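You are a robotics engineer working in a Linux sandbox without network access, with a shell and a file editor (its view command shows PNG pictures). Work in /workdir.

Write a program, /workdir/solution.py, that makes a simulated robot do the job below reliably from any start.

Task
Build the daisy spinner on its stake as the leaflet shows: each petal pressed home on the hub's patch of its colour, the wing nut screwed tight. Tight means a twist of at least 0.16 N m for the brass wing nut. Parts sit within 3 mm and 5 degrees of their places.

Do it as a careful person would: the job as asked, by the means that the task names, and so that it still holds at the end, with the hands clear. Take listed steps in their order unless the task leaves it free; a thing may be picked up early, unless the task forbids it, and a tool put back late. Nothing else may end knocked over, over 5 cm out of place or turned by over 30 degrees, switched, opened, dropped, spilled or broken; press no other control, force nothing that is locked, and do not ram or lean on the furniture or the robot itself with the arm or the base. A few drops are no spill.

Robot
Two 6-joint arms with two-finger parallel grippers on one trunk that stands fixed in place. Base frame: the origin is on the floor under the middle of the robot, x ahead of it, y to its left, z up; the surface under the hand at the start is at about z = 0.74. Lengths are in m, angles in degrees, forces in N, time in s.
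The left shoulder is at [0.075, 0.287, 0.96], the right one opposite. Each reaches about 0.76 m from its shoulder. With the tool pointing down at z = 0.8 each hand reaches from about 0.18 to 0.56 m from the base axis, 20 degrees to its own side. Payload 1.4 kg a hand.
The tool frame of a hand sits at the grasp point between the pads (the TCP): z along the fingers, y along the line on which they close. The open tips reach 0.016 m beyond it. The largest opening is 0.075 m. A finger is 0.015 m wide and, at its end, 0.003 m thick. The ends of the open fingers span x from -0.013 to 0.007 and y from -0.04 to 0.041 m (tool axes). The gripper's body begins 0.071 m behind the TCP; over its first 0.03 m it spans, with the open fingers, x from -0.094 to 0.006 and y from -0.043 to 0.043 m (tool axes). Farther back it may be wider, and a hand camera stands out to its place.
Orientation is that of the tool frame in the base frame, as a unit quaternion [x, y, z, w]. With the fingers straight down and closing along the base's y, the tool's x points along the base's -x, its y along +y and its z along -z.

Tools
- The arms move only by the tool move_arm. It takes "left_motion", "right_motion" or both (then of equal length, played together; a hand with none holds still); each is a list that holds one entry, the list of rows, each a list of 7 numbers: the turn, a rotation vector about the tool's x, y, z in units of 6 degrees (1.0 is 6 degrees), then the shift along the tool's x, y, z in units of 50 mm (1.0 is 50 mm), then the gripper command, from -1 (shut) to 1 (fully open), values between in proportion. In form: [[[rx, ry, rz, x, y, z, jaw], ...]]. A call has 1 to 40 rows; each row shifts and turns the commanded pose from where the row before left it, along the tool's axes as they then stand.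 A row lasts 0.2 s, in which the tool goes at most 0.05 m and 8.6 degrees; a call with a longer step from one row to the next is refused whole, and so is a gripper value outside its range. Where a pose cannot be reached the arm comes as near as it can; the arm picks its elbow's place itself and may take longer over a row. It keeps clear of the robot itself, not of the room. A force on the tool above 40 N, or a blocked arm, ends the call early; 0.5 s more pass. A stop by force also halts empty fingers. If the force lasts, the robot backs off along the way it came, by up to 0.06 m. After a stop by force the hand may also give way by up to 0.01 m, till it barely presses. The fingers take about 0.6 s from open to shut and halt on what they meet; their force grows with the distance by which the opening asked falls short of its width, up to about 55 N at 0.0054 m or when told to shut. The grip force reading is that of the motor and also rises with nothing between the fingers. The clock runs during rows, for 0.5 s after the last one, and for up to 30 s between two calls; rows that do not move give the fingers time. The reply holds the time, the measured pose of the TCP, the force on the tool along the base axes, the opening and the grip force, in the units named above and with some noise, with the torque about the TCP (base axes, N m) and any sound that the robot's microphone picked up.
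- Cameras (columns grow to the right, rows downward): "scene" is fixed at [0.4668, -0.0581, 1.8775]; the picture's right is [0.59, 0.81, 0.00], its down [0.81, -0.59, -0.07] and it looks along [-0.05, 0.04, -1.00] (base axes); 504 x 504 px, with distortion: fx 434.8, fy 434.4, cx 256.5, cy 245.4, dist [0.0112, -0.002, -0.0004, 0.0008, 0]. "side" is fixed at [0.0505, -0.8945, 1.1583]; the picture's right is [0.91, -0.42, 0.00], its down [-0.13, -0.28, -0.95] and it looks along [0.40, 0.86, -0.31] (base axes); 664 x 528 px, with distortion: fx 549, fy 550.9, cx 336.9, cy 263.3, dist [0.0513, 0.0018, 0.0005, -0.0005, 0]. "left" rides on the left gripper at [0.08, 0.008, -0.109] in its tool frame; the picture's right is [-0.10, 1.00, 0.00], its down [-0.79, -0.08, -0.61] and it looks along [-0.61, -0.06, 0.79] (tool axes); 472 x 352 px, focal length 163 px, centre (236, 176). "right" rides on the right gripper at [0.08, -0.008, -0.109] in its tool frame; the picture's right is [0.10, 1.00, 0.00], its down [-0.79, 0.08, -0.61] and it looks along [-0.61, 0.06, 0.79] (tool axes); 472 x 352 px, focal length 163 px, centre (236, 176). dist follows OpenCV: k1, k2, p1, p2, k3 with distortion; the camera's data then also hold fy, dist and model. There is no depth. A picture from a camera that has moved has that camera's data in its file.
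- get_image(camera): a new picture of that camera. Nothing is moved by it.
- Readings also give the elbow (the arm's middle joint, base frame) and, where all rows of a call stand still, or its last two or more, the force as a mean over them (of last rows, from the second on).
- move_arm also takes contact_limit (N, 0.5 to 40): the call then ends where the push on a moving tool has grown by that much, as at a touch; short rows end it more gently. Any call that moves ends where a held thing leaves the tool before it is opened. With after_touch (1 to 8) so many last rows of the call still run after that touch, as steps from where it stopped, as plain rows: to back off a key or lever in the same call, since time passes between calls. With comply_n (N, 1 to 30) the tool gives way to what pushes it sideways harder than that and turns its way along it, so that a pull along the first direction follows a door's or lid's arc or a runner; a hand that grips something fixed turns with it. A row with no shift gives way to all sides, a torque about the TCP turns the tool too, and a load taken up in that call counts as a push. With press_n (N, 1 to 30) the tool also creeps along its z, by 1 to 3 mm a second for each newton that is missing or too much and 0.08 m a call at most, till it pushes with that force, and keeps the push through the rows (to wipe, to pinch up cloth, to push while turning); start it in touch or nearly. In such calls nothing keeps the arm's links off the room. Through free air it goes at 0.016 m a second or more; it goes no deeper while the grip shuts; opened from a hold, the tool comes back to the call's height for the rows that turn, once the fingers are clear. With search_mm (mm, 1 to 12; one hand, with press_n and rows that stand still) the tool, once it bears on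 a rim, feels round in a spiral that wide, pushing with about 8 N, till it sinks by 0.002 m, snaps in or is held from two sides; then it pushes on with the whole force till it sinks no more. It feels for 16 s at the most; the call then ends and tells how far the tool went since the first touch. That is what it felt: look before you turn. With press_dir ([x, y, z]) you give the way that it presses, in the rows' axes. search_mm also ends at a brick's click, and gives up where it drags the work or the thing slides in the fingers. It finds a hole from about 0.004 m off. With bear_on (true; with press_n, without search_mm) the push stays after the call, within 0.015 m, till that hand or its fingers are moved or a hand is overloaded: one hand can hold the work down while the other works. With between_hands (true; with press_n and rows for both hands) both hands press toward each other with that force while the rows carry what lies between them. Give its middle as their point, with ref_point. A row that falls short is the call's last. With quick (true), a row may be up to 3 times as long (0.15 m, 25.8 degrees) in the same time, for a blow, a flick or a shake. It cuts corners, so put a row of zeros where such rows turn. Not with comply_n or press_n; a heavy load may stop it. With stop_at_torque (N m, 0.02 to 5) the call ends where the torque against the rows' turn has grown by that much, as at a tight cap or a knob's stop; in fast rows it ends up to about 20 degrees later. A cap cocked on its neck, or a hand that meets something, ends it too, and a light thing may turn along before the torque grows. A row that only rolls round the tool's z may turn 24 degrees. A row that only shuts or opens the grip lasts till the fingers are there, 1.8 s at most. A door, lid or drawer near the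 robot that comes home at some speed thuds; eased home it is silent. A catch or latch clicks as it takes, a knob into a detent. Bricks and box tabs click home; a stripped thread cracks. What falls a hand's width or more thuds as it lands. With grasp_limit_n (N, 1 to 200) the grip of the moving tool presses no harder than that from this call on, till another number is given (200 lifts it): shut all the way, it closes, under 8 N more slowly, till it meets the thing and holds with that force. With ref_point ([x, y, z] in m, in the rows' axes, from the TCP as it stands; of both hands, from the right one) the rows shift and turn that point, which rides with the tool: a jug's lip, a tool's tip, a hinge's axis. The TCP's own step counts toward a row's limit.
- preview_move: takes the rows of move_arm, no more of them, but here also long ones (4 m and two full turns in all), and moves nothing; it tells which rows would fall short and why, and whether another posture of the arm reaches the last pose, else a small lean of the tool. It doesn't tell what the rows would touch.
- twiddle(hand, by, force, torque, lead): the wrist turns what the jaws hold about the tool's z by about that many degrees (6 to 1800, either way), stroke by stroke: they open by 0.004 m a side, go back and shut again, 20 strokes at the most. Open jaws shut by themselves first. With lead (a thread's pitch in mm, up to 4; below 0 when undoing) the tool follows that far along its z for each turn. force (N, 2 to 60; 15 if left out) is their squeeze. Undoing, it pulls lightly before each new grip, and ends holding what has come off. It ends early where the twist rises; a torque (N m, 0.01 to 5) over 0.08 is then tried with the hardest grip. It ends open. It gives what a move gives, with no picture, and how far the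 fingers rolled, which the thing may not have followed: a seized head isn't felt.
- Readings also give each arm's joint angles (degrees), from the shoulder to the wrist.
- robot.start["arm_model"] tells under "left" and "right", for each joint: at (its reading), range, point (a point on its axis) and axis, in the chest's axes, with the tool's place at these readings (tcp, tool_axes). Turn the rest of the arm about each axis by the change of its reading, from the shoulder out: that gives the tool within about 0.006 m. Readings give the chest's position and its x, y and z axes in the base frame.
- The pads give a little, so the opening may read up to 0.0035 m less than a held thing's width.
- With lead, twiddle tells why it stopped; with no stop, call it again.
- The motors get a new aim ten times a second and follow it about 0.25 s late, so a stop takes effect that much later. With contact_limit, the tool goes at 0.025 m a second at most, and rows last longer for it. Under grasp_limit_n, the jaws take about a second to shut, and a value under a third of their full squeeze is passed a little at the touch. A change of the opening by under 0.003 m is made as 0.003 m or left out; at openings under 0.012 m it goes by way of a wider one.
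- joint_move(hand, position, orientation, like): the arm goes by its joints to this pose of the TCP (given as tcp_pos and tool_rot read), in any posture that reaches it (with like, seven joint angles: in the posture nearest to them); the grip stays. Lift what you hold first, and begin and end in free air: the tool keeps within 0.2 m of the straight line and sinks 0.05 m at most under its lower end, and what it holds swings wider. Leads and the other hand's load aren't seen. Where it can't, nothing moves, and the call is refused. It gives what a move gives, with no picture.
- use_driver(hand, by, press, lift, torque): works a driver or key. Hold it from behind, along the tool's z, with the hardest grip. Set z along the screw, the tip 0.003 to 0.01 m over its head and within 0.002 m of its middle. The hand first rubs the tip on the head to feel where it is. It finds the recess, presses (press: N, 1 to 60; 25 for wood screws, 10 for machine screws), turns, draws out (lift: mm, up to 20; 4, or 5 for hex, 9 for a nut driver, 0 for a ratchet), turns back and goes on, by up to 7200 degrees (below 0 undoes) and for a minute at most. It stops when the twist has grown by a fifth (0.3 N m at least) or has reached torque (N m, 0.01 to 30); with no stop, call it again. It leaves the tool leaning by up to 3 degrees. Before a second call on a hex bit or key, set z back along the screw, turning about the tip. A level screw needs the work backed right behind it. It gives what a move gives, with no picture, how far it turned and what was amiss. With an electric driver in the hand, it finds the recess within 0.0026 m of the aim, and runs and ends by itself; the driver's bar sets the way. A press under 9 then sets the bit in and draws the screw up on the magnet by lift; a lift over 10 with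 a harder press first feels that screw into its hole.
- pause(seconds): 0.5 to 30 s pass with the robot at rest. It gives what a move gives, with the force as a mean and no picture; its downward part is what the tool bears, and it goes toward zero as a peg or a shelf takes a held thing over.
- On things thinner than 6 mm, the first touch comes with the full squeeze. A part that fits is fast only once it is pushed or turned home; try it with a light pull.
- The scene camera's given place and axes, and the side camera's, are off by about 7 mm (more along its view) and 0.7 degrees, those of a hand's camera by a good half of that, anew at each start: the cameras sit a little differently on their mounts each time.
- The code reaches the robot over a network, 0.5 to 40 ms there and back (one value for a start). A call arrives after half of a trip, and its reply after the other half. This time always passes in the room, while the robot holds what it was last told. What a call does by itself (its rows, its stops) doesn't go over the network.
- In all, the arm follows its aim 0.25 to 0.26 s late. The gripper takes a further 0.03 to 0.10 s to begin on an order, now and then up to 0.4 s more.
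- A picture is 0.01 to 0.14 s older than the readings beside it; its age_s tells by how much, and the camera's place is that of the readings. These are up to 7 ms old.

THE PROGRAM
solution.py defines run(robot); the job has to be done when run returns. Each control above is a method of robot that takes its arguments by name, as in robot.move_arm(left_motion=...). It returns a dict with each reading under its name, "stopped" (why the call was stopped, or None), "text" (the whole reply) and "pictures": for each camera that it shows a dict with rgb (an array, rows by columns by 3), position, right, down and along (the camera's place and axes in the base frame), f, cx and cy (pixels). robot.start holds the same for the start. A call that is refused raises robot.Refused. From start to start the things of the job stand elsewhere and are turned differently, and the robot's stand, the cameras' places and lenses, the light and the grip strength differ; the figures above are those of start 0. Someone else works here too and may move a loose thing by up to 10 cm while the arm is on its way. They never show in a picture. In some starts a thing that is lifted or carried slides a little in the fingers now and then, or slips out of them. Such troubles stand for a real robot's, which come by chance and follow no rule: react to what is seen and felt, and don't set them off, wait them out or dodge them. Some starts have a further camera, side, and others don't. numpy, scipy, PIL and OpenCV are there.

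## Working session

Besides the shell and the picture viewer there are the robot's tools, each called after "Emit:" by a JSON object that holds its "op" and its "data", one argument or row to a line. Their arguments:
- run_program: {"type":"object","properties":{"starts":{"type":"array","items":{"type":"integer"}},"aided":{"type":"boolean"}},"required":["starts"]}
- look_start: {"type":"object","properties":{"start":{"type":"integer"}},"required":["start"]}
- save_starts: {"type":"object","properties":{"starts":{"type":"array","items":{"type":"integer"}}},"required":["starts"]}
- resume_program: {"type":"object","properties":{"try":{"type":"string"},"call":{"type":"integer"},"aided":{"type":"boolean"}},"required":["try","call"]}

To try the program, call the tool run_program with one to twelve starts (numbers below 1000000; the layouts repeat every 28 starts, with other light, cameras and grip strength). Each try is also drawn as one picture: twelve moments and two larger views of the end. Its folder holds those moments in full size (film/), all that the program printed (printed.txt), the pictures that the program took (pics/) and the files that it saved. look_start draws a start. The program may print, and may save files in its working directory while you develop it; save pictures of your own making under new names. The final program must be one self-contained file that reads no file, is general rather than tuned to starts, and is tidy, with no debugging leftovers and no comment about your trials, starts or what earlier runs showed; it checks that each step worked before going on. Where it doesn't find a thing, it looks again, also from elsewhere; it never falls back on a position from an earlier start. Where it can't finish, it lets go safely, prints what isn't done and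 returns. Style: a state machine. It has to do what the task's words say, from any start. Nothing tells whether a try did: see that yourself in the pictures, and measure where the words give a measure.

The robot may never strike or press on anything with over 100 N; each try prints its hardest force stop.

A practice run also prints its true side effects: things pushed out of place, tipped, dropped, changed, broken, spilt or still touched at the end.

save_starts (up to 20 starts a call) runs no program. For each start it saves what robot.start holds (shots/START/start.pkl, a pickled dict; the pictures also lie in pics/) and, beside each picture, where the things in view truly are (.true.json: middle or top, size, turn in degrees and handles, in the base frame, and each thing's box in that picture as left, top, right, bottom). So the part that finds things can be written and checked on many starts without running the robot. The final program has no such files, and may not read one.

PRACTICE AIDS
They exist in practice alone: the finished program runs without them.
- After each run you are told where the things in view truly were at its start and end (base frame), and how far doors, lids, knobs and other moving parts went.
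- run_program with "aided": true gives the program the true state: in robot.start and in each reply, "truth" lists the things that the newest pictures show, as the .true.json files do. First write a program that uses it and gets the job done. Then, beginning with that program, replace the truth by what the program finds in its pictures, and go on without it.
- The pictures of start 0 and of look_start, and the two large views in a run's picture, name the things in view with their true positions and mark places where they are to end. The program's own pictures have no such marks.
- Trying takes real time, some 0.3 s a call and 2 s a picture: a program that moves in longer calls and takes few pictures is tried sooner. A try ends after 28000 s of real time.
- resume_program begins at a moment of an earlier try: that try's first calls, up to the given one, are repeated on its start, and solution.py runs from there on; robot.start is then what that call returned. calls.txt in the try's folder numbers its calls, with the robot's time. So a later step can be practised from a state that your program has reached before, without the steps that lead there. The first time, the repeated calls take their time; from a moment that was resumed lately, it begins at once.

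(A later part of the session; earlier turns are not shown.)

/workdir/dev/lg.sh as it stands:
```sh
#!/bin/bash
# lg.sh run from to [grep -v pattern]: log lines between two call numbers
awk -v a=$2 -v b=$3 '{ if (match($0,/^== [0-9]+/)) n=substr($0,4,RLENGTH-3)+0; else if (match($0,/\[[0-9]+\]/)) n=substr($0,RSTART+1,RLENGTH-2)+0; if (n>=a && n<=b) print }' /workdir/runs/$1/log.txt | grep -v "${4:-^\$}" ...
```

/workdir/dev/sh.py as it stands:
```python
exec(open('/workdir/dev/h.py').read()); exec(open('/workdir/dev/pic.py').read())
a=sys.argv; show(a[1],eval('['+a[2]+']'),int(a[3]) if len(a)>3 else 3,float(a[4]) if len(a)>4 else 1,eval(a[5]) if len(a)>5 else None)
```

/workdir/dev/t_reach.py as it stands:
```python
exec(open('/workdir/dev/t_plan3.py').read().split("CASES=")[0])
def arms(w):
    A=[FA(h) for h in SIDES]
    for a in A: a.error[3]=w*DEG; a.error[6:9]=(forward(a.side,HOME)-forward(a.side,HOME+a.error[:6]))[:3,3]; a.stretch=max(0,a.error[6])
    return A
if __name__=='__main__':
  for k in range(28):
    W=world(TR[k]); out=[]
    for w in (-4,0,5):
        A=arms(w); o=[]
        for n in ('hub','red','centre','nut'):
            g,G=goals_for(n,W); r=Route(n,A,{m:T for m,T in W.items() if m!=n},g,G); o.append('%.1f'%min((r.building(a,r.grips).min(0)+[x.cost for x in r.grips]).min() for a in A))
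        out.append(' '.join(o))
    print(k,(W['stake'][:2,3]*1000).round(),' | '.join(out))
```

View /workdir/view/a.png

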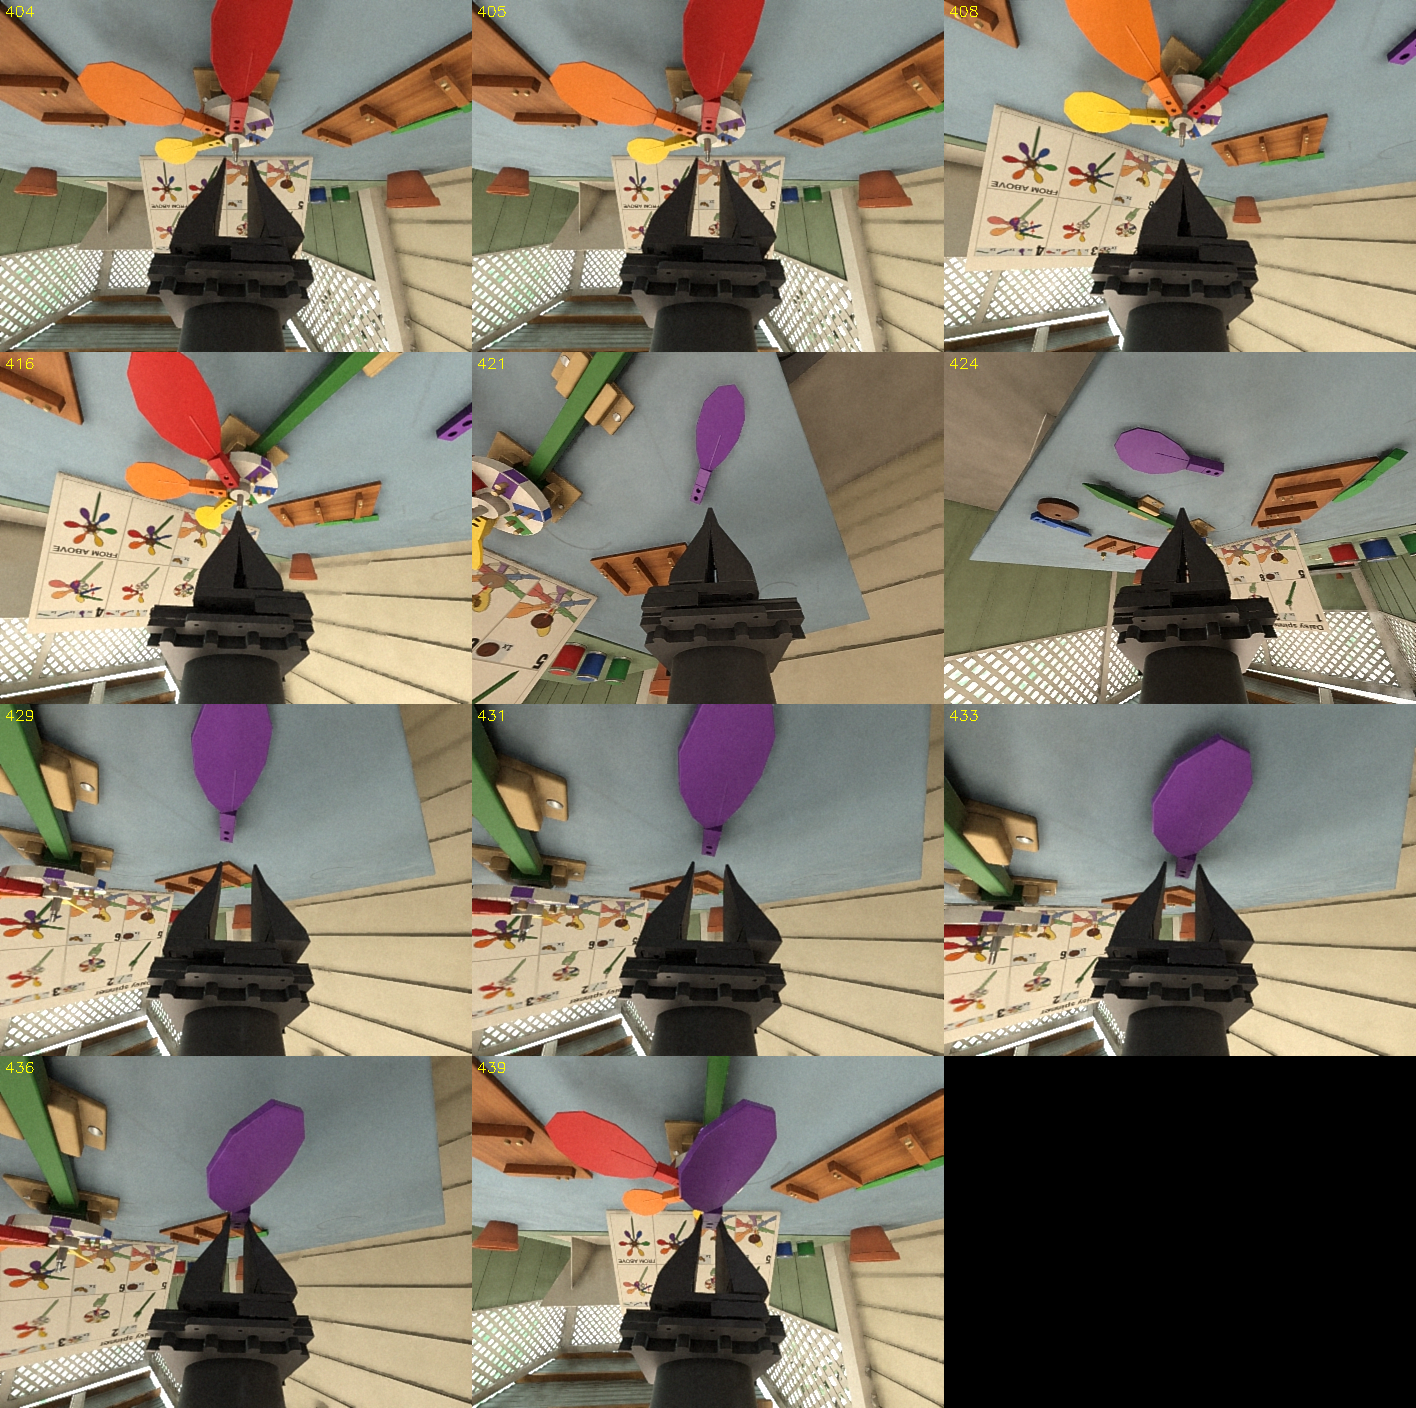

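```bash
cd /workdir && for s in 7 15 0 5; do echo "-- $s"; grep -B7 "SEAT" runs/042_start$s/log.txt | grep -E "down miss|SEAT|snap|settle" | sed 's/  */ /g' | cut -c1-90 | awk '{printf "%s |", $0; if ($0 ~ /SEAT/) printf "\n"}' | sed 's/heard: snap//; s/settle/st/; s/miss//g' | head -6; done
```

```text
-- 7
 [237] st x4  [-0.4 0.3 -0.9] F[ 2. -1. 0.] | [238] down  [-0.5 0.7 1.5] F[ 0. -1. 3.] | ! [239] None snap [''] | SEAT yellow [ 0.7 1.1 -4.3 0. -0.2 -0. ] |
 [282] st x4  [-0.9 0.3 -0.3] F[-0. 0. -1.] | [283] down  [-0. -0.1 1.5] F[-0. 0. 2.] | ! [285] None snap [''] | SEAT orange [ 0.7 -0.9 -0.1 -0.3 0.2 0.1] |
 [328] st x4  [ 0.3 -0.1 -2. ] F[-0. 2. 1.] | [329] down  [ 0.1 -0. 2.1] F[-0. 0. -0.] | ! [331] None snap [''] | SEAT red [ 1.6 -0.8 -0.1 -0.7 0.2 -0.1] |
 [393] st x4  [ 1.2 0.2 -0.1] F[ 0. -1. -0.] | [394] down  [-0.6 1.8 1.1] F[-2. 0. 0.] | ! [395] None snap [''] | SEAT purple [ 1.9 -0.9 2.8 -0.4 -0.1 0.3] |
 [493] st x2  [-0.5 -0.1 0.9] F[ 0. -0. 0.] | [494] down  [-0.3 0.4 -0.3] F[ 1. -0. 0.] | ! [496] None snap [''] | SEAT blue [ 1.2 -1.1 3.2 -0.4 0.1 0.1] |
 [544] st x2  [-0.2 0.4 0.4] F[ 1. -1. -1.] | [545] down  [-0.5 -0.7 0.4] F[ 2. 0. -0.] | ! [546] None snap [''] | SEAT green [ 0.5 1.2 0.1 -0.4 0.1 0.1] |
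-- 15
 [247] st x3  [-0.4 0.4 0.2] F[-1. -1. -0.] | [248] down  [0.1 1.3 2.4] F[-1. 1. 1.] | ! [249] None snap [''] | SEAT yellow [ 0.5 -0.1 2.7 -0.4 0.2 0.3] |
 [324] st x4  [-0.4 0.1 -0. ] F[-1. -1. 0.] | [325] down  [ 1.2 -1.4 2.8] F[0. 1. 1.] | ! [326] None snap [''] | SEAT orange [ 0.4 -0.3 0.8 -0.3 -0. 0.4] |
 [398] st x4  [-0.3 -0.1 0.4] F[ 0. -1. 0.] | [399] down  [ 1.5 -0.6 2.6] F[-2. 0. 2.] | ! [400] None snap [''] | SEAT red [ 0.8 -0.1 -1.4 -0.3 0.2 0.4] |
-- 0
 [251] st x4  [0.7 0.1 0.2] F[ 1. 1. -0.] | [252] down  [0.1 0.9 2.2] F[-0. -1. 2.] | ! [253] None snap [''] | SEAT yellow [-0.1 -0.3 0.2 -0.5 -0.1 0.2] |
 [330] st x4  [ 1.2 -1.3 1.1] F[-0. -0. 1.] | [331] down  [ 0.7 -0.9 3.3] F[ 0. -1. 1.] | ! [332] None snap [''] | SEAT orange [ 0.5 -0.6 1.7 -0.5 0.1 0.3] |
 [449] st x4  [1.8 1.7 1.9] F[ 0. -2. 0.] | [450] down  [1.2 1.4 4.9] F[-0. -0. 1.] | ! [452] None snap [''] | SEAT red [ 2.1 -1. -1. -0.4 0.5 0.2] |
 [497] st x4  [-0.7 1.2 0.2] F[-1. 2. -1.] | [498] down  [ 0.7 -0. 2.6] F[1. 0. 2.] | ! [499] None snap [''] | SEAT purple [ 1.5 -0.6 -1.6 -0.5 0.1 0.2] |
 [584] st x4  [-0.5 -0.2 -2.1] F[ 2. 1. -0.] | [585] down  [-0.2 -1. 3.7] F[1. 1. 1.] | ! [587] None snap [''] | SEAT blue [ 1.4 -0.7 -1. -0.5 0.1 0.3] |
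 [633] st x4  [-2. -0.1 -0.8] F[ 0. -0. -0.] | [634] down  [0.2 0.5 2.3] F[-1. -1. 1.] | ! [635] None snap [''] | SEAT green [ 1.8 -0.4 0.9 -0.4 0.3 0.2] |
-- 5
 [204] st x4  [-0.8 -0.2 0.3] F[ 2. -1. 0.] | [205] down  [0. 0.6 1.6] F[-1. 0. 1.] | ! [206] None snap [''] | SEAT yellow [-0.1 -0.1 -0.7 -0.4 0.1 0.2] |
 [275] st x4  [0.8 0.5 0.2] F[ 0. 0. -1.] | [276] down  [ 1.2 -0.6 2.1] F[-1. -0. 4.] | ! [277] None snap [''] | SEAT orange [ 0.4 -0.2 0.2 -0.4 0.1 0.2] |
 [330] st x2  [ 0. -0.4 0.3] F[ 2. 0. -0.] | [331] down  [0.8 0.3 2.3] F[-1. -0. 2.] | ! [332] None snap [''] | SEAT red [ 1. -0.4 -1. -0.3 0.1 0.3] |
 [396] st x2  [-0. 0. -0.9] F[ 2. -2. -1.] | [397] down  [ 0.6 -0.8 2.5] F[-1. 0. 2.] | ! [398] None snap [''] | SEAT purple [ 1.2 -0.3 -0.4 -0.3 -0.2 0.2] |
 [438] st x1  [-0. -0.1 -0.9] F[-1. 2. 1.] | [439] down  [-0. -0.1 1.1] F[0. 0. 2.] | ! [440] None snap [''] | SEAT blue [-0.1 0.2 0.6 -0.5 -0.1 0.1] |
 [508] st x4  [-0.8 0.1 1.8] F[-0. 1. -1.] | [509] down  [-0.2 -0.2 1.4] F[-1. -0. 3.] | ! [510] None snap [''] | SEAT green [-0.6 0.2 -1.1 -0.4 -0. 0.2] |
```

```bash
cd /workdir && for s in 7 8 9 14 18; do for n in $(grep "left the tool" runs/042_start$s/log.txt | grep '!' | sed 's/.*\[\([0-9]*\)\].*/\1/' | sed 's/ .*//' ); do :; done; grep -n "left the tool" runs/042_start$s/log.txt | grep -v '!' | cut -c1-60 | sed "s/^/$s: /"; done; sed -n 1,3p runs/042_start7/calls.txt
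```

```text
7: 90:[140] take: the left arm was stopped: stopped in row 6 (l
7: 347:[458] build_petal: the left arm was stopped: stopped in 
8: 360:[475] take: the right arm was stopped: stopped in row 6 
9: 472:[620] take: the right arm was stopped: stopped in row 3 
9: 692:[827] tighten: the left arm was stopped: stopped in row 
9: 717:[850] tighten: the left arm was stopped: stopped in row 
14: 48:[92] take: the left arm was stopped: stopped in row 1 (le
14: 67:[111] take: the right arm was stopped: stopped in row 4 (
14: 144:[186] take: the left arm was stopped: stopped in row 1 (
18: 53:[93] carry: the left arm was stopped: stopped in row 5 (l
1 0.1 s get_image
2 1.8 s joint_move
3 1.9 s get_image
```

```bash
cd /workdir && W=200 dev/lg.sh 042_start7 128 142 "update\|best_"; echo; W=200 dev/lg.sh 042_start7 446 462 "update\|best_"; echo; W=200 dev/lg.sh 042_start8 466 478 "update\|best_"; echo;  W=200 dev/lg.sh 042_start9 611 622 "update\|best_"; echo; W=200 dev/lg.sh 042_start9 818 853 "update\|best_\|track\|settle"
```

```text
== 131 t212 cpu20 decide hub left
== 131 t212 cpu20 take hub left
 [134] sight hub [-114.4 0. 0. 254.9 84.2 740. ] -> [-114.3 -0.7 -1.1 253.5 83.2 739.9] 
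 [136] sight hub [-114.3 -0.7 -1.1 253.5 83.2 739.9] -> [-114.4 -0.9 -0.7 253.9 82.7 739.4] 
 [137] down miss [-1.1 -0. -1. ] F[0. -0. 1.]
 [138] sight hub [-114.4 -0.9 -0.7 253.9 82.7 739.4] -> [-114.5 -0.9 -0.3 253.9 82.4 738.9] 
 [139] grip 0 30 -> None w22.0
 ! [140] stopped in row 6 (left hand): the held thing left the tool; the commanded pose is now the measured one None []
[140] take: the left arm was stopped: stopped in row 6 (left hand): the held thing left the tool; the commanded pose is now the measured one
== 140 t228 cpu21 recover hub left
== 140 t228 cpu21 calibrate hub left
== 140 t228 cpu21 search hub left

== 446 t607 cpu43 decide blue left
== 446 t607 cpu43 take blue left
 [449] sight blue [91.5 7.6 -3.3 254.5 24.1 758.1] -> [92.2 8.2 -4.1 257.2 25.6 756.6] 
 [451] sight blue [92.2 8.2 -4.1 257.2 25.6 756.6] -> [92.2 5.2 -5.8 257.3 24.5 750.4] 
 [452] down miss [-0.1 2.4 -1.3] F[1. -1. 0.]
 [453] sight blue [92.2 5.2 -5.8 257.3 24.5 750.4] -> [92.2 -0.5 -7.7 257.3 24.2 742.6] 
 [454] grip 0 200 -> None w13.3
 [456] check_hold -> 0.8382 chg [-2.6 -8.2 -0.1 1. -0.5 -0.1] plan [-2.6 -8.2 -0.1 -1.4 -0.5 -6.3] w13.3
== 456 t616 cpu43 carry blue left
== 456 t616 cpu43 build_petal blue left
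 ! [458] stopped in row 10 (left hand): the held thing left the tool; the commanded pose is now the measured one None []
[458] build_petal: the left arm was stopped: stopped in row 10 (left hand): the held thing left the tool; the commanded pose is now the measured one
== 458 t619 cpu43 recover blue left
== 458 t619 cpu43 calibrate blue left
== 458 t619 cpu43 search blue left
== 461 t624 cpu44 choose blue None
== 461 t624 cpu44 study blue None

== 466 t624 cpu47 decide blue right
== 466 t624 cpu48 take blue right
 [469] sight blue [-154. 2.7 -36.7 626.1 -202.6 745.8] -> [-153.8 2. -37. 626.2 -201.4 743. ] 
 [471] sight blue [-153.8 2. -37. 626.2 -201.4 743. ] -> [-154.2 2.1 -35.5 625.6 -201.8 743.4] 
 [472] down miss [1.1 -0.6 0.1] F[1. -1. -0.]
 [473] sight blue [-154.2 2.1 -35.5 625.6 -201.8 743.4] -> [-153.9 2.7 -37.1 625.5 -201.8 743.5] 
 [474] grip 0 200 -> None w16.8
 ! [475] stopped in row 6 (right hand): the held thing left the tool; the commanded pose is now the measured one None []
[475] take: the right arm was stopped: stopped in row 6 (right hand): the held thing left the tool; the commanded pose is now the measured one
== 475 t636 cpu48 recover blue right
== 475 t636 cpu48 calibrate blue right
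== 475 t636 cpu48 search blue right
== 478 t641 cpu48 choose blue None
== 478 t641 cpu48 study blue None

== 611 t794 cpu57 decide nut right
== 611 t794 cpu62 take nut right
 [614] sight nut [0.2 17.5 90. 341.4 -82. 748.4] -> [-0.1 16.8 90.4 341.6 -77.9 747.2] 
 [616] sight nut [-0.1 16.8 90.4 341.6 -77.9 747.2] -> [0.1 17. 90.6 341.5 -78.6 747.6] 
 [617] down miss [-0.7 0.6 4.5] F[-0. -1. 4.]
 [618] sight nut [0.1 17. 90.6 341.5 -78.6 747.6] -> [-0.3 16.9 89.9 341.6 -78.2 747.3] 
 [619] grip 0 20 -> None w28.1
 ! [620] stopped in row 3 (right hand): the held thing left the tool; the commanded pose is now the measured one None []
[620] take: the right arm was stopped: stopped in row 3 (right hand): the held thing left the tool; the commanded pose is now the measured one
== 620 t809 cpu62 recover nut right
== 620 t809 cpu62 carry nut aside right

 [820] see_nut -> 0.6855 [-148. 0. 0. 566. 134.1 817.8]
 [822] see_nut -> 0.6708 [-147.8 0. 0. 565.7 134. 817.7]
 ! [827] stopped in row 1 (left hand): the held thing left the tool; the commanded pose is now the measured one None []
[827] tighten: the left arm was stopped: stopped in row 1 (left hand): the held thing left the tool; the commanded pose is now the measured one
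== 827 t1177 cpu71 recover nut left
 [828] grip 0.06 -> None w60.1
== 829 t1179 cpu71 calibrate nut left
== 829 t1179 cpu71 choose nut left
== 829 t1179 cpu71 run_nut nut left
 [832] see_nut -> 0.7023 [-161.2 0. 0. 564.4 134.6 819. ]
 [834] see_nut -> 0.7613 [-161.1 0. 0. 563.7 133.9 818.6]
 [836] grip 0 25 -> None w15.5
 ! [837] stopped in row 2 (left hand): the torque grew by the amount asked; the commanded pose is now the measured one None []
 [838] grip 0.06 -> None w59.4
 [838] release_nut 0.5393 -> 0.01966 
== 838 t1191 cpu72 tighten nut left
 [839] see_nut -> 0.6189 [-161.6 0. 0. 562.1 133.2 818.5]
 [840] grip 0.06 -> None w59.4
 [844] see_nut -> 0.7157 [-160.3 0. 0. 562.3 133.2 817.9]
 [846] see_nut -> 0.7263 [-160.8 0. 0. 561.8 133.2 817.8]
 ! [850] stopped in row 1 (left hand): the held thing left the tool; the commanded pose is now the measured one None []
[850] tighten: the left arm was stopped: stopped in row 1 (left hand): the held thing left the tool; the commanded pose is now the measured one
== 850 t1204 cpu72 recover nut left
 [851] grip 0.06 -> None w60.1
== 852 t1206 cpu72 calibrate nut left
== 852 t1206 cpu72 choose nut left
== 852 t1206 cpu72 run_nut nut left
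```

```bash
cd /workdir && W=190 dev/lg.sh 042_start14 70 260 "settle\|== .*choose\|calibrate\|recover\|   ! " | cut -c1-175 | head -110
```

```text
 [70] check_hold -> 0.7921 chg [0.1 -0.6 0.1 0. -0. -0.2] plan [-0.1 0.9 -0.2 1.1 -0.1 -0.1] w13.5
 [70] bare ((.,[60.2 -0.6 -13.2 368.6 87.6 792.3])) -> True 
 [72] down miss [-1.5 0.5 0.6] F[-0. -1. 2.]
 [73] grip 0.0218 -> None w21.5
== 74 t115 cpu12 study nut aside left
 [82] update nut -> 0.6924 [51.1 0.8 90. 520.3 -72.8 748.4]
 [82] update second rack -> 0.6117 [-92.3 0. 0. 405.1 -197.1 740. ]
== 82 t129 cpu13 decide nut aside right
 [82] best_take [51.1 0.8 90. 520.3 -72.8 748.4] True -> (17.62,left,G(p-0 [-0. -3. 21.] o58),[51.1 -0. 90. 520.3 -72.8 748.4]) 
== 82 t129 cpu17 take nut aside right
 [87] sight nut [51.1 0.8 90. 520.3 -72.8 748.4] -> [48.3 0.7 89.4 526.2 -70.8 750.4] 
 [89] sight nut [48.3 0.7 89.4 526.2 -70.8 750.4] -> [48.6 0.3 89.9 524.3 -70. 751.7] 
 [90] down miss [-0.2 1.9 3. ] F[-2. 1. 4.]
 [91] sight nut [48.6 0.3 89.9 524.3 -70. 751.7] -> [51.9 -1.3 89.6 525.2 -74.2 749.5] 
[92] take: the left arm was stopped: stopped in row 1 (left hand): the held thing left the tool; the commanded pose is now the measured one
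 [93] grip 0.0335 -> None w33.3
== 94 t154 cpu17 study nut aside left
 [102] update nut -> 0.7585 [69.9 16.7 90. 532.6 -74.2 748.4]
 [102] update second rack -> 0.5175 [-92.4 0. 0. 405.5 -196.9 740. ]
== 102 t170 cpu18 decide nut aside right
 [102] best_take [69.9 16.7 90. 532.6 -74.2 748.4] True ((left,[141.1 40. -180. 528.3 -79.2 757.6])) -> (18.58,right,G(p-0 [-0. -3. 21.] o58),[69.9 -0. 90. 532.6 -74.2 748.4])
 [102] best_push [69.9 16.7 90. 532.6 -74.2 748.4] ((left,[141.1 40. -180. 528.3 -79.2 757.6])) -> (6.654,right,[-155.2 30. -180. 564.9 -62.6 758.9],[0. 0. 0. -43.3 -25. 0. ])
 [102] best_take [69.9 16.7 90. 489.3 -99.2 748.4] True -> (18.63,left,G(p-0 [-0. -3. 21.] o58),[69.9 -0. 90. 489.3 -99.2 748.4]) 
== 102 t170 cpu22 take nut aside right
 [105] sight nut [69.9 16.7 90. 532.6 -74.2 748.4] -> [70.3 16.5 90.7 533.8 -75.4 747.5] 
 [107] sight nut [70.3 16.5 90.7 533.8 -75.4 747.5] -> [70.4 16.1 90.5 534.2 -75.7 747.2] 
 [108] down miss [-1.4 -0.1 3.7] F[-2. 0. 3.]
 [109] sight nut [70.4 16.1 90.5 534.2 -75.7 747.2] -> [70.8 16. 90.4 535.1 -76.1 746.5] 
 [110] grip 0 20 -> None w44.1
[111] take: the right arm was stopped: stopped in row 4 (right hand): the held thing left the tool; the commanded pose is now the measured one
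== 111 t184 cpu22 carry nut aside right
 [111] best_put right G(p-0 [-0. -3. 18.] o58) True ((left,[141.1 40. -180. 528.3 -79.2 757.6]),(right,[159.9 40. -180. 542.2 -77.7 757.6])) -> ([150. 0. 90. 335. 175. 748.4],
[114] carry: the nut has slipped out of the fingers
== 114 t191 cpu26 search nut aside right
 [117] update hub -> 0.6723 [52.9 0. 0. 348.3 304.3 740. ]
 [117] update red -> 0.8949 [115.4 0. -13. 338. -112.1 741.6]
 [117] update orange -> 0.7164 [-136. -0. -13. 717.7 137.9 741.6]
 [117] update yellow -> 0.7796 [11.5 -6.3 -87.1 344.8 -257.2 754.9]
 [117] update green -> 0.8697 [-72.1 2.2 -27.6 537.4 452.9 746.1]
 [117] update blue -> 0.8503 [-45.5 6.4 -22. 499.7 -235. 758.4]
 [117] update purple -> 0.8072 [59.3 0. -13. 364.7 87.2 741.6]
 [117] update first rack -> 0.8192 [100.2 0. 0. 543.4 306.3 740. ]
 [117] update second rack -> 0.797 [-92.6 0. 0. 404.7 -197.8 740. ]
 [117] update centre -> 0.8785 [1.6 0. 0. 358.7 -57.6 740. ]
 [117] update nut -> 0.8627 [83.8 -0.7 90. 537.3 -76.2 748.4]
== 117 t198 cpu26 study nut aside None
 [123] update nut -> 0.8133 [77.5 16.2 90. 534.7 -76.2 748.4]
 [123] update second rack -> 0.7803 [-92.5 0. 0. 404.9 -199.1 740. ]
== 123 t207 cpu27 decide nut aside right
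 [123] best_take [77.5 16.2 90. 534.7 -76.2 748.4] True ((left,[141.1 40. -180. 528.3 -79.2 757.6]),(right,[159.9 40. -180. 542.2 -77.7 757.6]),(right,[-120. 40. -180. 339. 18
 [123] best_push [77.5 16.2 90. 534.7 -76.2 748.4] ((left,[141.1 40. -180. 528.3 -79.2 757.6]),(right,[159.9 40. -180. 542.2 -77.7 757.6]),(right,[-120. 40. -180. 339. 181.9 7
 [123] best_take [77.5 16.2 90. 484.7 -76.2 748.4] True -> (17.6,left,G(p-0 [-0. -3. 21.] o58),[77.5 -0. 90. 484.7 -76.2 748.4]) 
== 123 t207 cpu31 take nut aside right
 [126] sight nut [77.5 16.2 90. 534.7 -76.2 748.4] -> [77.5 16.1 90.8 534.8 -75.3 747.8] 
 [128] sight nut [77.5 16.1 90.8 534.8 -75.3 747.8] -> [77.4 16.6 90.8 534.7 -75.2 747.9] 
 [129] down miss [1.1 -0.2 2.8] F[-1. 0. 2.]
 [130] sight nut [77.4 16.6 90.8 534.7 -75.2 747.9] -> [77.8 16. 90.7 535.6 -75.7 746.9] 
 [131] grip 0 20 -> None w44.1
 [133] check_hold -> 0.6335 chg [-1.7 3.9 -3.2 -0.1 -0.3 -0.1] plan [-1.7 3.9 -3.2 -0.1 0. -0.2] w44.1
== 133 t222 cpu31 carry nut aside right
 [133] best_put right G(p2 [-1. -6. 20.] o58) True ((left,[141.1 40. -180. 528.3 -79.2 757.6]),(right,[159.9 40. -180. 542.2 -77.7 757.6]),(right,[-120. 40. -180. 339. 181.9 7
 [136] check_hold -> 0.6917 chg [-0.1 1.6 -2.3 -0.3 -0.1 0.1] plan [-1.8 5.5 -5.6 -0.4 -0.1 -0.1] w44.1
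 [136] bare ((.,[1.1 2.3 77.1 397.2 -379.8 800.4])) -> True 
 [138] down miss [1. -0.5 1.6] F[0. -0. 3.]
 [139] grip 0.0537 -> None w54.0
== 140 t238 cpu35 study orange aside right
 [148] update orange -> 0.7577 [-136.3 0. -13. 717.7 137.7 741.6]
== 148 t255 cpu36 decide orange aside left
 [148] best_take [-136.3 0. -13. 717.7 137.7 741.6] True ((left,[141.1 40. -180. 528.3 -79.2 757.6]),(right,[159.9 40. -180. 542.2 -77.7 757.6]),(right,[-120. 40. -180. 339. 1
 [148] best_push [-136.3 0. -13. 717.7 137.7 741.6] ((left,[141.1 40. -180. 528.3 -79.2 757.6]),(right,[159.9 40. -180. 542.2 -77.7 757.6]),(right,[-120. 40. -180. 339. 181.9 
 [148] best_take [-136.3 0. -13. 725.5 108.8 741.6] True -> (inf,None,None,None) 
== 148 t255 cpu36 push orange aside left
 [151] sight orange [-136.3 0. -13. 717.7 137.7 741.6] -> [-135.3 0.7 -14.9 717.8 138.4 742.3] 
 [153] sight orange [-135.3 0.7 -14.9 717.8 138.4 742.3] -> [-135.1 0.4 -14.7 717.9 137.8 741.6] 
 [154] down miss [-0.4 0.9 0.4] F[-2. 1. 0.]
 [155] down miss [2.6 1.6 -0.2] F[-2. 2. 0.]
 [156] down miss [3.9 -2.8 0.4] F[2. -1. -0.]
== 157 t267 cpu37 study orange aside left
 [163] update orange -> 0.7097 [-167.1 0. -13. 734.8 96.3 741.6]
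== 163 t272 cpu37 decide orange aside left
 [163] best_take [-167.1 0. -13. 734.8 96.3 741.6] True ((left,[141.1 40. -180. 528.3 -79.2 757.6]),(right,[159.9 40. -180. 542.2 -77.7 757.6]),(right,[-120. 40. -180. 339. 18
 [163] best_push [-167.1 0. -13. 734.8 96.3 741.6] ((left,[141.1 40. -180. 528.3 -79.2 757.6]),(right,[159.9 40. -180. 542.2 -77.7 757.6]),(right,[-120. 40. -180. 339. 181.9 7
 [163] best_take [-167.1 0. -13. 727.1 67.4 741.6] True -> (inf,None,None,None) 
== 163 t272 cpu38 push orange aside left
 [166] sight orange [-167.1 0. -13. 734.8 96.3 741.6] -> [-166.2 0.9 -13.8 736.6 94.5 741.6] 
 [168] sight orange [-166.2 0.9 -13.8 736.6 94.5 741.6] -> [-166.6 0.6 -14.6 736.5 95. 741.9] 
 [169] down miss [1.4 -1.8 3. ] F[-2. 1. 0.]
 [170] down miss [2.4 1.1 0.3] F[-2. 1. 1.]
 [171] down miss [1.1 -3. 1.1] F[1. -2. 0.]
== 172 t284 cpu38 study orange aside left
 [178] update orange -> 0.7469 [154.4 -0. -13. 727.3 48.6 741.6]
== 178 t295 cpu39 decide orange aside left
 [178] best_take [154.4 -0. -13. 727.3 48.6 741.6] True ((left,[141.1 40. -180. 528.3 -79.2 757.6]),(right,[159.9 40. -180. 542.2 -77.7 757.6]),(right,[-120. 40. -180. 339. 18
 [178] best_push [154.4 -0. -13. 727.3 48.6 741.6] ((left,[141.1 40. -180. 528.3 -79.2 757.6]),(right,[159.9 40. -180. 542.2 -77.7 757.6]),(right,[-120. 40. -180. 339. 181.9 7
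 [178] best_take [154.4 -0. -13. 727.3 18.6 741.6] True -> (inf,None,None,None) 
== 178 t295 cpu40 take orange aside left
 [181] sight orange [154.4 -0. -13. 727.3 48.6 741.6] -> [154. -0.1 -12.8 729. 46.6 741. ] 
 [183] sight orange [154. -0.1 -12.8 729. 46.6 741. ] -> [154. 1.1 -12.7 728.7 47.2 742.1] 
 [184] down miss [1.4 0.6 5.1] F[-2. 0. 3.]
 [185] sight orange [154. 1.1 -12.7 728.7 47.2 742.1] -> [153.9 1.3 -12.5 729.2 46.8 742. ] 
[186] take: the left arm was stopped: stopped in row 1 (left hand): the held thing left the tool; the commanded pose is now the measured one
 [187] grip 0.0255 -> None w25.5
== 189 t310 cpu40 study orange aside left
 [195] update orange -> 0.7758 [169.6 0. -13. 746.7 66.9 741.6]
== 195 t316 cpu41 decide orange aside left
 [195] best_take [169.6 0. -13. 746.7 66.9 741.6] True ((left,[141.1 40. -180. 528.3 -79.2 757.6]),(right,[159.9 40. -180. 542.2 -77.7 757.6]),(right,[-120. 40. -180. 339. 181
 [195] best_push [169.6 0. -13. 746.7 66.9 741.6] ((left,[141.1 40. -180. 528.3 -79.2 757.6]),(right,[159.9 40. -180. 542.2 -77.7 757.6]),(right,[-120. 40. -180. 339. 181.9 75
[195] decide: there is no way to get hold of the orange
== 195 t316 cpu41 study orange aside left
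 [201] update orange -> 0.7208 [169.3 0. -13. 744.9 66.9 741.6]
```

```bash
cd /workdir && python3 dev/sh.py 042_start14 "$(grep get_image runs/042_start14/calls.txt | awk '($1>=86 && $1<=97) || ($1>=105 && $1<=115) || ($1>=180 && $1<=190) {printf "%s,", $1}')" 4 0.8
```

```text
(no output)
```

View /workdir/view/a.png

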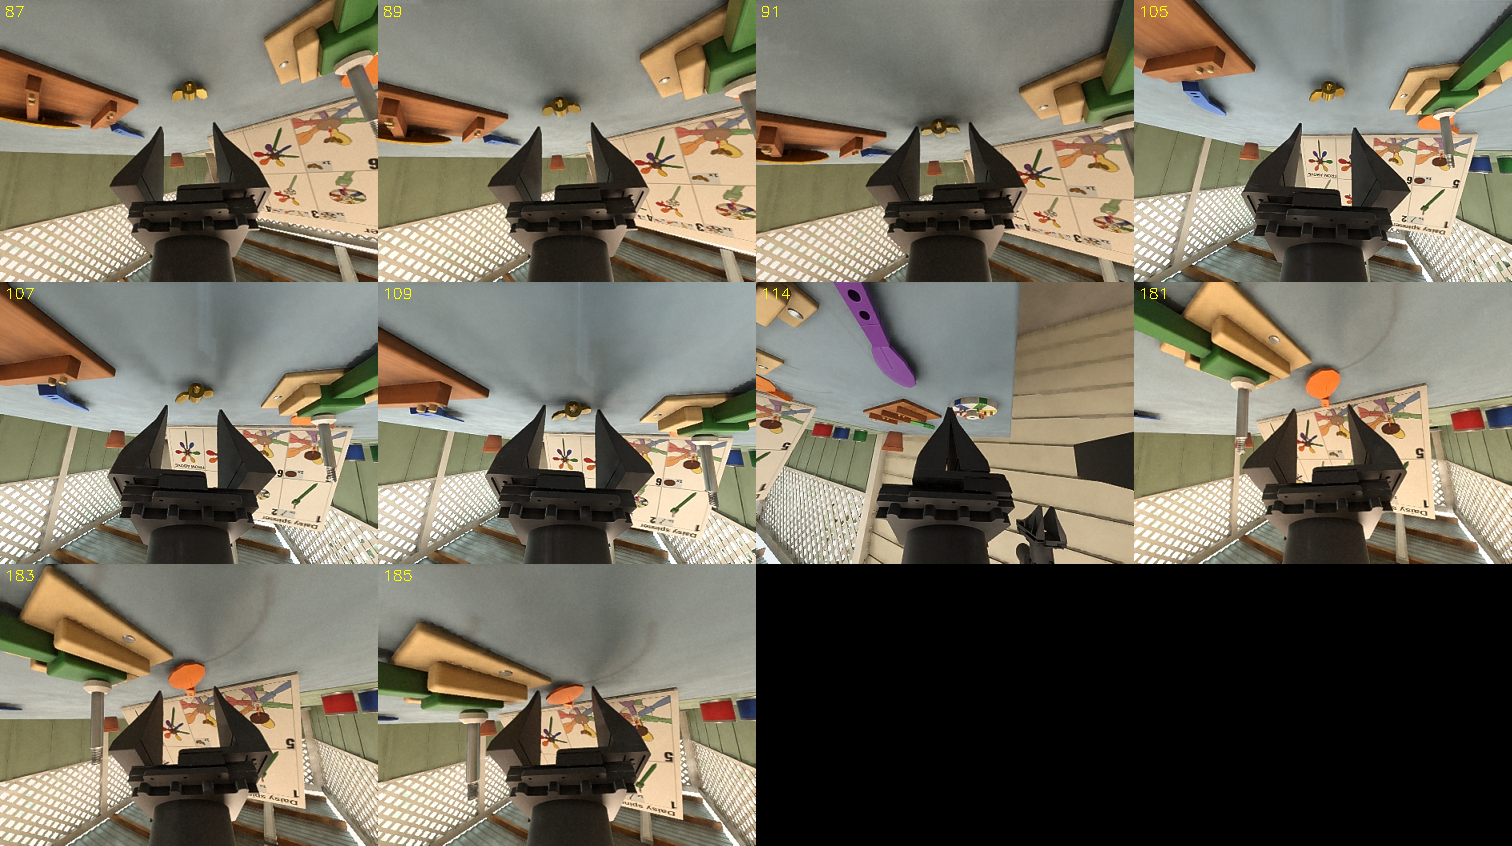

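```bash
cd /workdir && cat dev/t17.py dev/t_sim.py dev/d.py dev/t_plan4.py | cut -c1-260
```

```text
exec(open('/workdir/dev/d.py').read()); head('t_plan4')
def topmap(W,hi=(),x0=0.1,x1=0.85,y=0.45,sc=1.0):
    h=Relief(W).widened[0]; im=np.clip((h-TABLE)/0.035,0,1); im=np.dstack([255-im*200]*3).astype(np.uint8)
    for n in hi:
        t,c=top_view(SHAPES[n],W[n]); im[c][t>0]=(255,0,0)
    for k in (1,-1):
        for r in (0.6,0.7): cv2.circle(im,(int((0.3*k+0.8)/CELL),int((0.16)/CELL)),int(r/CELL),(0,0,255) if k>0 else (0,160,0),1)
    im=im[int((x0+0.1)/CELL):int((x1+0.1)/CELL),int((0.8-y)/CELL):int((0.8+y)/CELL)][::-1,::-1]
    return cv2.resize(np.ascontiguousarray(im),None,fx=sc,fy=sc)
if __name__=='__main__':
    ims=[]
    for k,ns in ((4,['orange']),(8,['nut','blue']),(9,['red']),(14,['orange']),(15,['orange']),(0,['nut'])):
        im=topmap(world2(k),ns); cv2.putText(im,str(k),(5,25),0,0.8,(200,0,200),2); ims.append(im)
    tile(ims,3)
"""the planning alone, with perfect hands"""
exec(open('/workdir/dev/d.py').read()); head('t_plan4')
class FR: Refused=KeyError
def sim(k,w=0):
    job=Job.__new__(Job); job.robot=FR; job.scene=sc=Scene(); job.spinner=sp=Spinner(sc); sc.places.update(world2(k)); sc.off_table=fence(sc.places)
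    job.hands=h=Builder.__new__(Builder); h.arms=arms(w); h.scene=sc; h.spinner=sp; h.arm=None; h.part=None
    job.part,job.aside,job.plan=None,False,None; job.failed,job.waiting,job.moved_aside=[],[],[]; job.setbacks=0; job.tight=True; out=[]
    h.use=lambda a:setattr(h,'arm',a)
    def take(n,g,S): out.append(n[:3]+'-'+h.arm.side[0]+('!' if g.cost>3.9 or g.opening==0.042 else '')); h.part,h.grip,h.held,h.square=n,g,inv(g.pose),True; h.arm.width=g.width; del sc.places[n]
    def sd(d,r): out[-1]+='v'; sc.places[h.part]=r; h.part=None; return True
    def push(n,t,by): out.append('PUSH'+n); sc.places[n]=at_rest(n,by@sc.places[n])
    h.take,h.set_down,h.push=take,sd,push
    def build():
        n=job.part; sp.built.append(n); job.failed=[]; h.part=None; sc.places[n]=pose(job.plan,sp.axle(LEVELS[n]) if n!='hub' else apply(sc.places['stake'],0.036*Z)) if n=='hub' else sc.places['hub']@mounting(n); return job.choose
    def th(): sp.put_hub(sp.hub_for(sp.due)); return job.choose
    job.build_petal=job.build_on_axle=build; job.turn_hub=th; job.study=job.decide
    st=job.choose
    try:
        while st and len(out)<40: st=st()
    except Setback as e: out.append('FAIL '+str(e))
    return out
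for k in map(int,sys.argv[1:]):
    t0=time.time(); o=sim(k); print(k,'%.0fs'%(time.time()-t0),len(o),' '.join(o),flush=True)
"""dev: helpers that go with the final modules"""
exec(open('/workdir/dev/h.py').read())
def stake_truth(t):
    a=(t['yaw']+90)*DEG; return pose(rot(Z*a),(t['centre'][0],t['centre'][1],TABLE))@shift(0.1175)
def petal_truth(t):
    col=t['name'].split()[0]; return pose(rot(Z*(t['yaw']+PATCHES[col])*DEG)@rot(-X*t['tilt']*DEG),t['centre'])@shift(-0.049,0,-0.0073)
def world(tr):
    W={'robot':np.eye(4)}; W['stake']=W['cradle']=stake_truth(tr['spinner stake'])
    for n,t in tr.items():
        c=np.array(t['centre']); R=rot(Z*t['yaw']*DEG)
        if n.endswith(' petal'): W[n.split()[0]]=petal_truth(t)
        elif 'rack' in n: W[('first' if 'left' in n else 'second')+' rack']=pose(R,(*c[:2],TABLE))
        elif 'hub' in n: W['hub']=pose(R,(*c[:2],TABLE))
        elif 'centre' in n: W['centre']=pose(R,(*c[:2],c[2]-0.008))
        elif 'nut' in n: W['nut']=pose(R@rot(X*90*DEG),c)@shift(z=-0.0125)
        elif 'leaflet' in n: W['leaflet']=pose(R@rot(Z*90*DEG),(*c[:2],TABLE))@shift(-0.0965)
    return W
TR=pickle.load(open('/workdir/dev/truths.pkl','rb'))
START=int(os.getcwd().split('start')[-1]) if '_start' in os.getcwd() else None
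def pack(p,width=0.075):
    d=dict(p.__dict__); d['shares']={}; d['rgb']=np.clip(np.round(p.rgb*(p.table_colour/TABLE_COLOUR)),0,255).astype(np.uint8); d['blockers']=[(None,T) for s,T in p.blockers]; d['width']=width; return d
def unpack(d):
    p=Picture.__new__(Picture); p.__dict__.update(d); p.rgb=(p.rgb*(TABLE_COLOUR/p.table_colour)).astype(np.float32); p.shares={}; p.blockers=[(hand_shape_seen(d['width']),T) for s,T in d['blockers']]; return p
PARTS=['hub','yellow','orange','red','purple','blue','green','centre','nut']
import json
def from_file(f,tc=None):
    d=json.load(open(f[:-4]+'.json')); d['rgb']=np.array(Image.open(f).convert('RGB')); return d
def head(f):
    """the definitions of a test script"""
    exec(open(f'/workdir/dev/{f}.py').read().split("\nif __name__")[0],globals())
exec(open('/workdir/dev/t_reach.py').read().split("if __name__")[0])
def fence(W):
    xy=CORNER+CELL*(np.moveaxis(np.indices(CELLS),0,2)+0.5); S=W['stake']
    return (xy-S[:2,3])@S[:2,0]<-0.28
def world2(k):
    W=world(TR[k])
    if k%28==18: W['orange']=W['orange']@about(BAR,rot(X*138*DEG))
    return W
def tell(n,W,res):
    c,a,g,S=res
    if a is None: return 'INF'
    d=inv(W[n])@S; t=apply(g.pose,TIP*Z)*1000
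    return '%.0f%s%s'%(c,a.side[0],('' if n not in PATCHES else '(sk%.0f r%.0f x%.0f)'%(rotvec(S[:3,:3]@W[n][:3,:3].T)[2]/DEG,ypr(S)[2],t[0]))+('ax' if n=='nut' and g.width<0.016 else ''))
if __name__=='__main__':
  A=arms(0)
  for k in (map(int,sys.argv[1:]) if len(sys.argv)>1 else range(28)):
    W=world2(k); out=[]; t0=time.time()
    for n in PARTS:
        g,G=goals_for(n,W); r=Route(n,A,{m:T for m,T in W.items() if m!=n},fence(W),g,G); res=r.best_take(W[n],False)
        if res[0]>(16 if n!='nut' else 19): 
            out.append(n+' '+tell(n,W,res)+' @%.0f,%.0f'%tuple(W[n][:2,3]*1000)); c,a,tool,S=r.best_push(W[n])
            if a: 
                W2=dict(W); W2[n]=S@W[n]; out[-1]+=' PUSH %.0f%s lean%.0f %s -> %s'%(c,a.side[0],angle_between(tool[:3,2],-Z)/DEG,(S[:2,3]*1000).round(),tell(n,W2,r.best_take(W2[n],False)))
    print(k,'%.0fs'%(time.time()-t0),' | '.join(out),flush=True)
```

```bash
cd /workdir && W=190 dev/lg.sh 042_start3 0 400 "settle\|== .*choose\|calibrate\|   ! \|sight\|check_hold\|bare\|grip\|down miss" | cut -c1-200 | tail -42
```

```text
 [127] best_take [178.3 -0.4 90. 224.3 255.6 748.4] True -> (8.311,left,G(p-0 [-0. -5. 15.] o58),[178.3 0. 90. 224.3 255.6 748.4]) 
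 [127] best_take [178.3 -0.4 90. 201. 168.7 748.4] True ((left,[92.9 -10.5 -169.3 198.6 154.1 758.8]),(left,[93. -10.5 -169.3 199. 154.1 758.8]),(left,[93.2 -10.5 -169.3 192.4 154.5 758.8]),
 [127] best_push [178.3 -0.4 90. 201. 168.7 748.4] ((left,[92.9 -10.5 -169.3 198.6 154.1 758.8]),(left,[93. -10.5 -169.3 199. 154.1 758.8]),(left,[93.2 -10.5 -169.3 192.4 154.5 758.8]),(left
 [127] best_take [178.3 -0.4 90. 224.3 255.6 748.4] True -> (8.312,left,G(p-0 [-0. -5. 15.] o58),[178.3 0. 90. 224.3 255.6 748.4]) 
== 127 t207 cpu77 push nut aside left
[127] push: there is no free way for the left arm
== 127 t207 cpu78 recover nut aside left
== 128 t217 cpu78 study nut aside left
 [134] update nut -> 0.8098 [178.7 1.5 90. 200.8 168.1 748.4]
 [134] update purple -> 0.8488 [28.5 -0. -13. 305. 192. 741.6]
== 134 t222 cpu78 decide nut aside left
 [134] best_take [178.7 1.5 90. 200.8 168.1 748.4] True ((left,[92.9 -10.5 -169.3 198.6 154.1 758.8]),(left,[93. -10.5 -169.3 199. 154.1 758.8]),(left,[93.2 -10.5 -169.3 192.4 154.5 758.8]),
 [134] best_push [178.7 1.5 90. 200.8 168.1 748.4] ((left,[92.9 -10.5 -169.3 198.6 154.1 758.8]),(left,[93. -10.5 -169.3 199. 154.1 758.8]),(left,[93.2 -10.5 -169.3 192.4 154.5 758.8]),(left
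 [134] best_take [178.7 1.5 90. 200.8 168.1 748.4] True ((left,[92.9 -10.5 -169.3 198.6 154.1 758.8]),(left,[93. -10.5 -169.3 199. 154.1 758.8]),(left,[93.2 -10.5 -169.3 192.4 154.5 758.8]),
 [134] best_push [178.7 1.5 90. 200.8 168.1 748.4] ((left,[92.9 -10.5 -169.3 198.6 154.1 758.8]),(left,[93. -10.5 -169.3 199. 154.1 758.8]),(left,[93.2 -10.5 -169.3 192.4 154.5 758.8]),(left
[134] decide: there is no way to get hold of the nut
== 134 t222 cpu79 recover nut aside left
== 134 t222 cpu79 study nut aside left
 [140] update nut -> 0.8412 [178.2 0.6 90. 200.6 168.4 748.4]
 [140] update purple -> 0.8326 [28.3 0. -13. 305. 192.4 741.6]
== 140 t228 cpu79 decide nut aside left
 [140] best_take [178.2 0.6 90. 200.6 168.4 748.4] True ((left,[92.9 -10.5 -169.3 198.6 154.1 758.8]),(left,[93. -10.5 -169.3 199. 154.1 758.8]),(left,[93.2 -10.5 -169.3 192.4 154.5 758.8]),
 [140] best_push [178.2 0.6 90. 200.6 168.4 748.4] ((left,[92.9 -10.5 -169.3 198.6 154.1 758.8]),(left,[93. -10.5 -169.3 199. 154.1 758.8]),(left,[93.2 -10.5 -169.3 192.4 154.5 758.8]),(left
 [140] best_take [178.2 0.6 90. 200.6 168.4 748.4] True ((left,[92.9 -10.5 -169.3 198.6 154.1 758.8]),(left,[93. -10.5 -169.3 199. 154.1 758.8]),(left,[93.2 -10.5 -169.3 192.4 154.5 758.8]),
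 [140] best_push [178.2 0.6 90. 200.6 168.4 748.4] ((left,[92.9 -10.5 -169.3 198.6 154.1 758.8]),(left,[93. -10.5 -169.3 199. 154.1 758.8]),(left,[93.2 -10.5 -169.3 192.4 154.5 758.8]),(left
[140] decide: there is no way to get hold of the nut
== 140 t228 cpu80 recover nut aside left
== 140 t228 cpu80 study nut aside left
 [146] update nut -> 0.8577 [178.1 0.3 90. 200.7 168.1 748.4]
 [146] update purple -> 0.8395 [28.3 0. -13. 305.3 192.2 741.6]
== 146 t235 cpu81 decide nut aside left
 [146] best_take [178.1 0.3 90. 200.7 168.1 748.4] True ((left,[92.9 -10.5 -169.3 198.6 154.1 758.8]),(left,[93. -10.5 -169.3 199. 154.1 758.8]),(left,[93.2 -10.5 -169.3 192.4 154.5 758.8]),
 [146] best_push [178.1 0.3 90. 200.7 168.1 748.4] ((left,[92.9 -10.5 -169.3 198.6 154.1 758.8]),(left,[93. -10.5 -169.3 199. 154.1 758.8]),(left,[93.2 -10.5 -169.3 192.4 154.5 758.8]),(left
 [146] best_take [178.1 0.3 90. 218.8 235.7 748.4] True -> (8.32,left,G(p-0 [-0. -5. 15.] o58),[178.1 0. 90. 218.8 235.7 748.4]) 
 [146] best_take [178.1 0.3 90. 200.7 168.1 748.4] True ((left,[92.9 -10.5 -169.3 198.6 154.1 758.8]),(left,[93. -10.5 -169.3 199. 154.1 758.8]),(left,[93.2 -10.5 -169.3 192.4 154.5 758.8]),
 [146] best_push [178.1 0.3 90. 200.7 168.1 748.4] ((left,[92.9 -10.5 -169.3 198.6 154.1 758.8]),(left,[93. -10.5 -169.3 199. 154.1 758.8]),(left,[93.2 -10.5 -169.3 192.4 154.5 758.8]),(left
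 [146] best_take [178.1 0.3 90. 218.8 235.7 748.4] True -> (8.321,left,G(p-0 [-0. -5. 15.] o58),[178.1 0. 90. 218.8 235.7 748.4]) 
== 146 t235 cpu90 push nut aside left
[146] push: there is no free way for the left arm
== 146 t235 cpu90 withdraw nut aside left
[148] not done: not built in are hub, yellow, orange, red, purple, blue, green, centre, nut
SUM y 4/159/-11/-167 o 128/336/-11/138 r -75/-215/9/-74 p -296/9/-11/95 b 162/-53/-11/-28 g -190/-351/-11/-97 nutz -82
```

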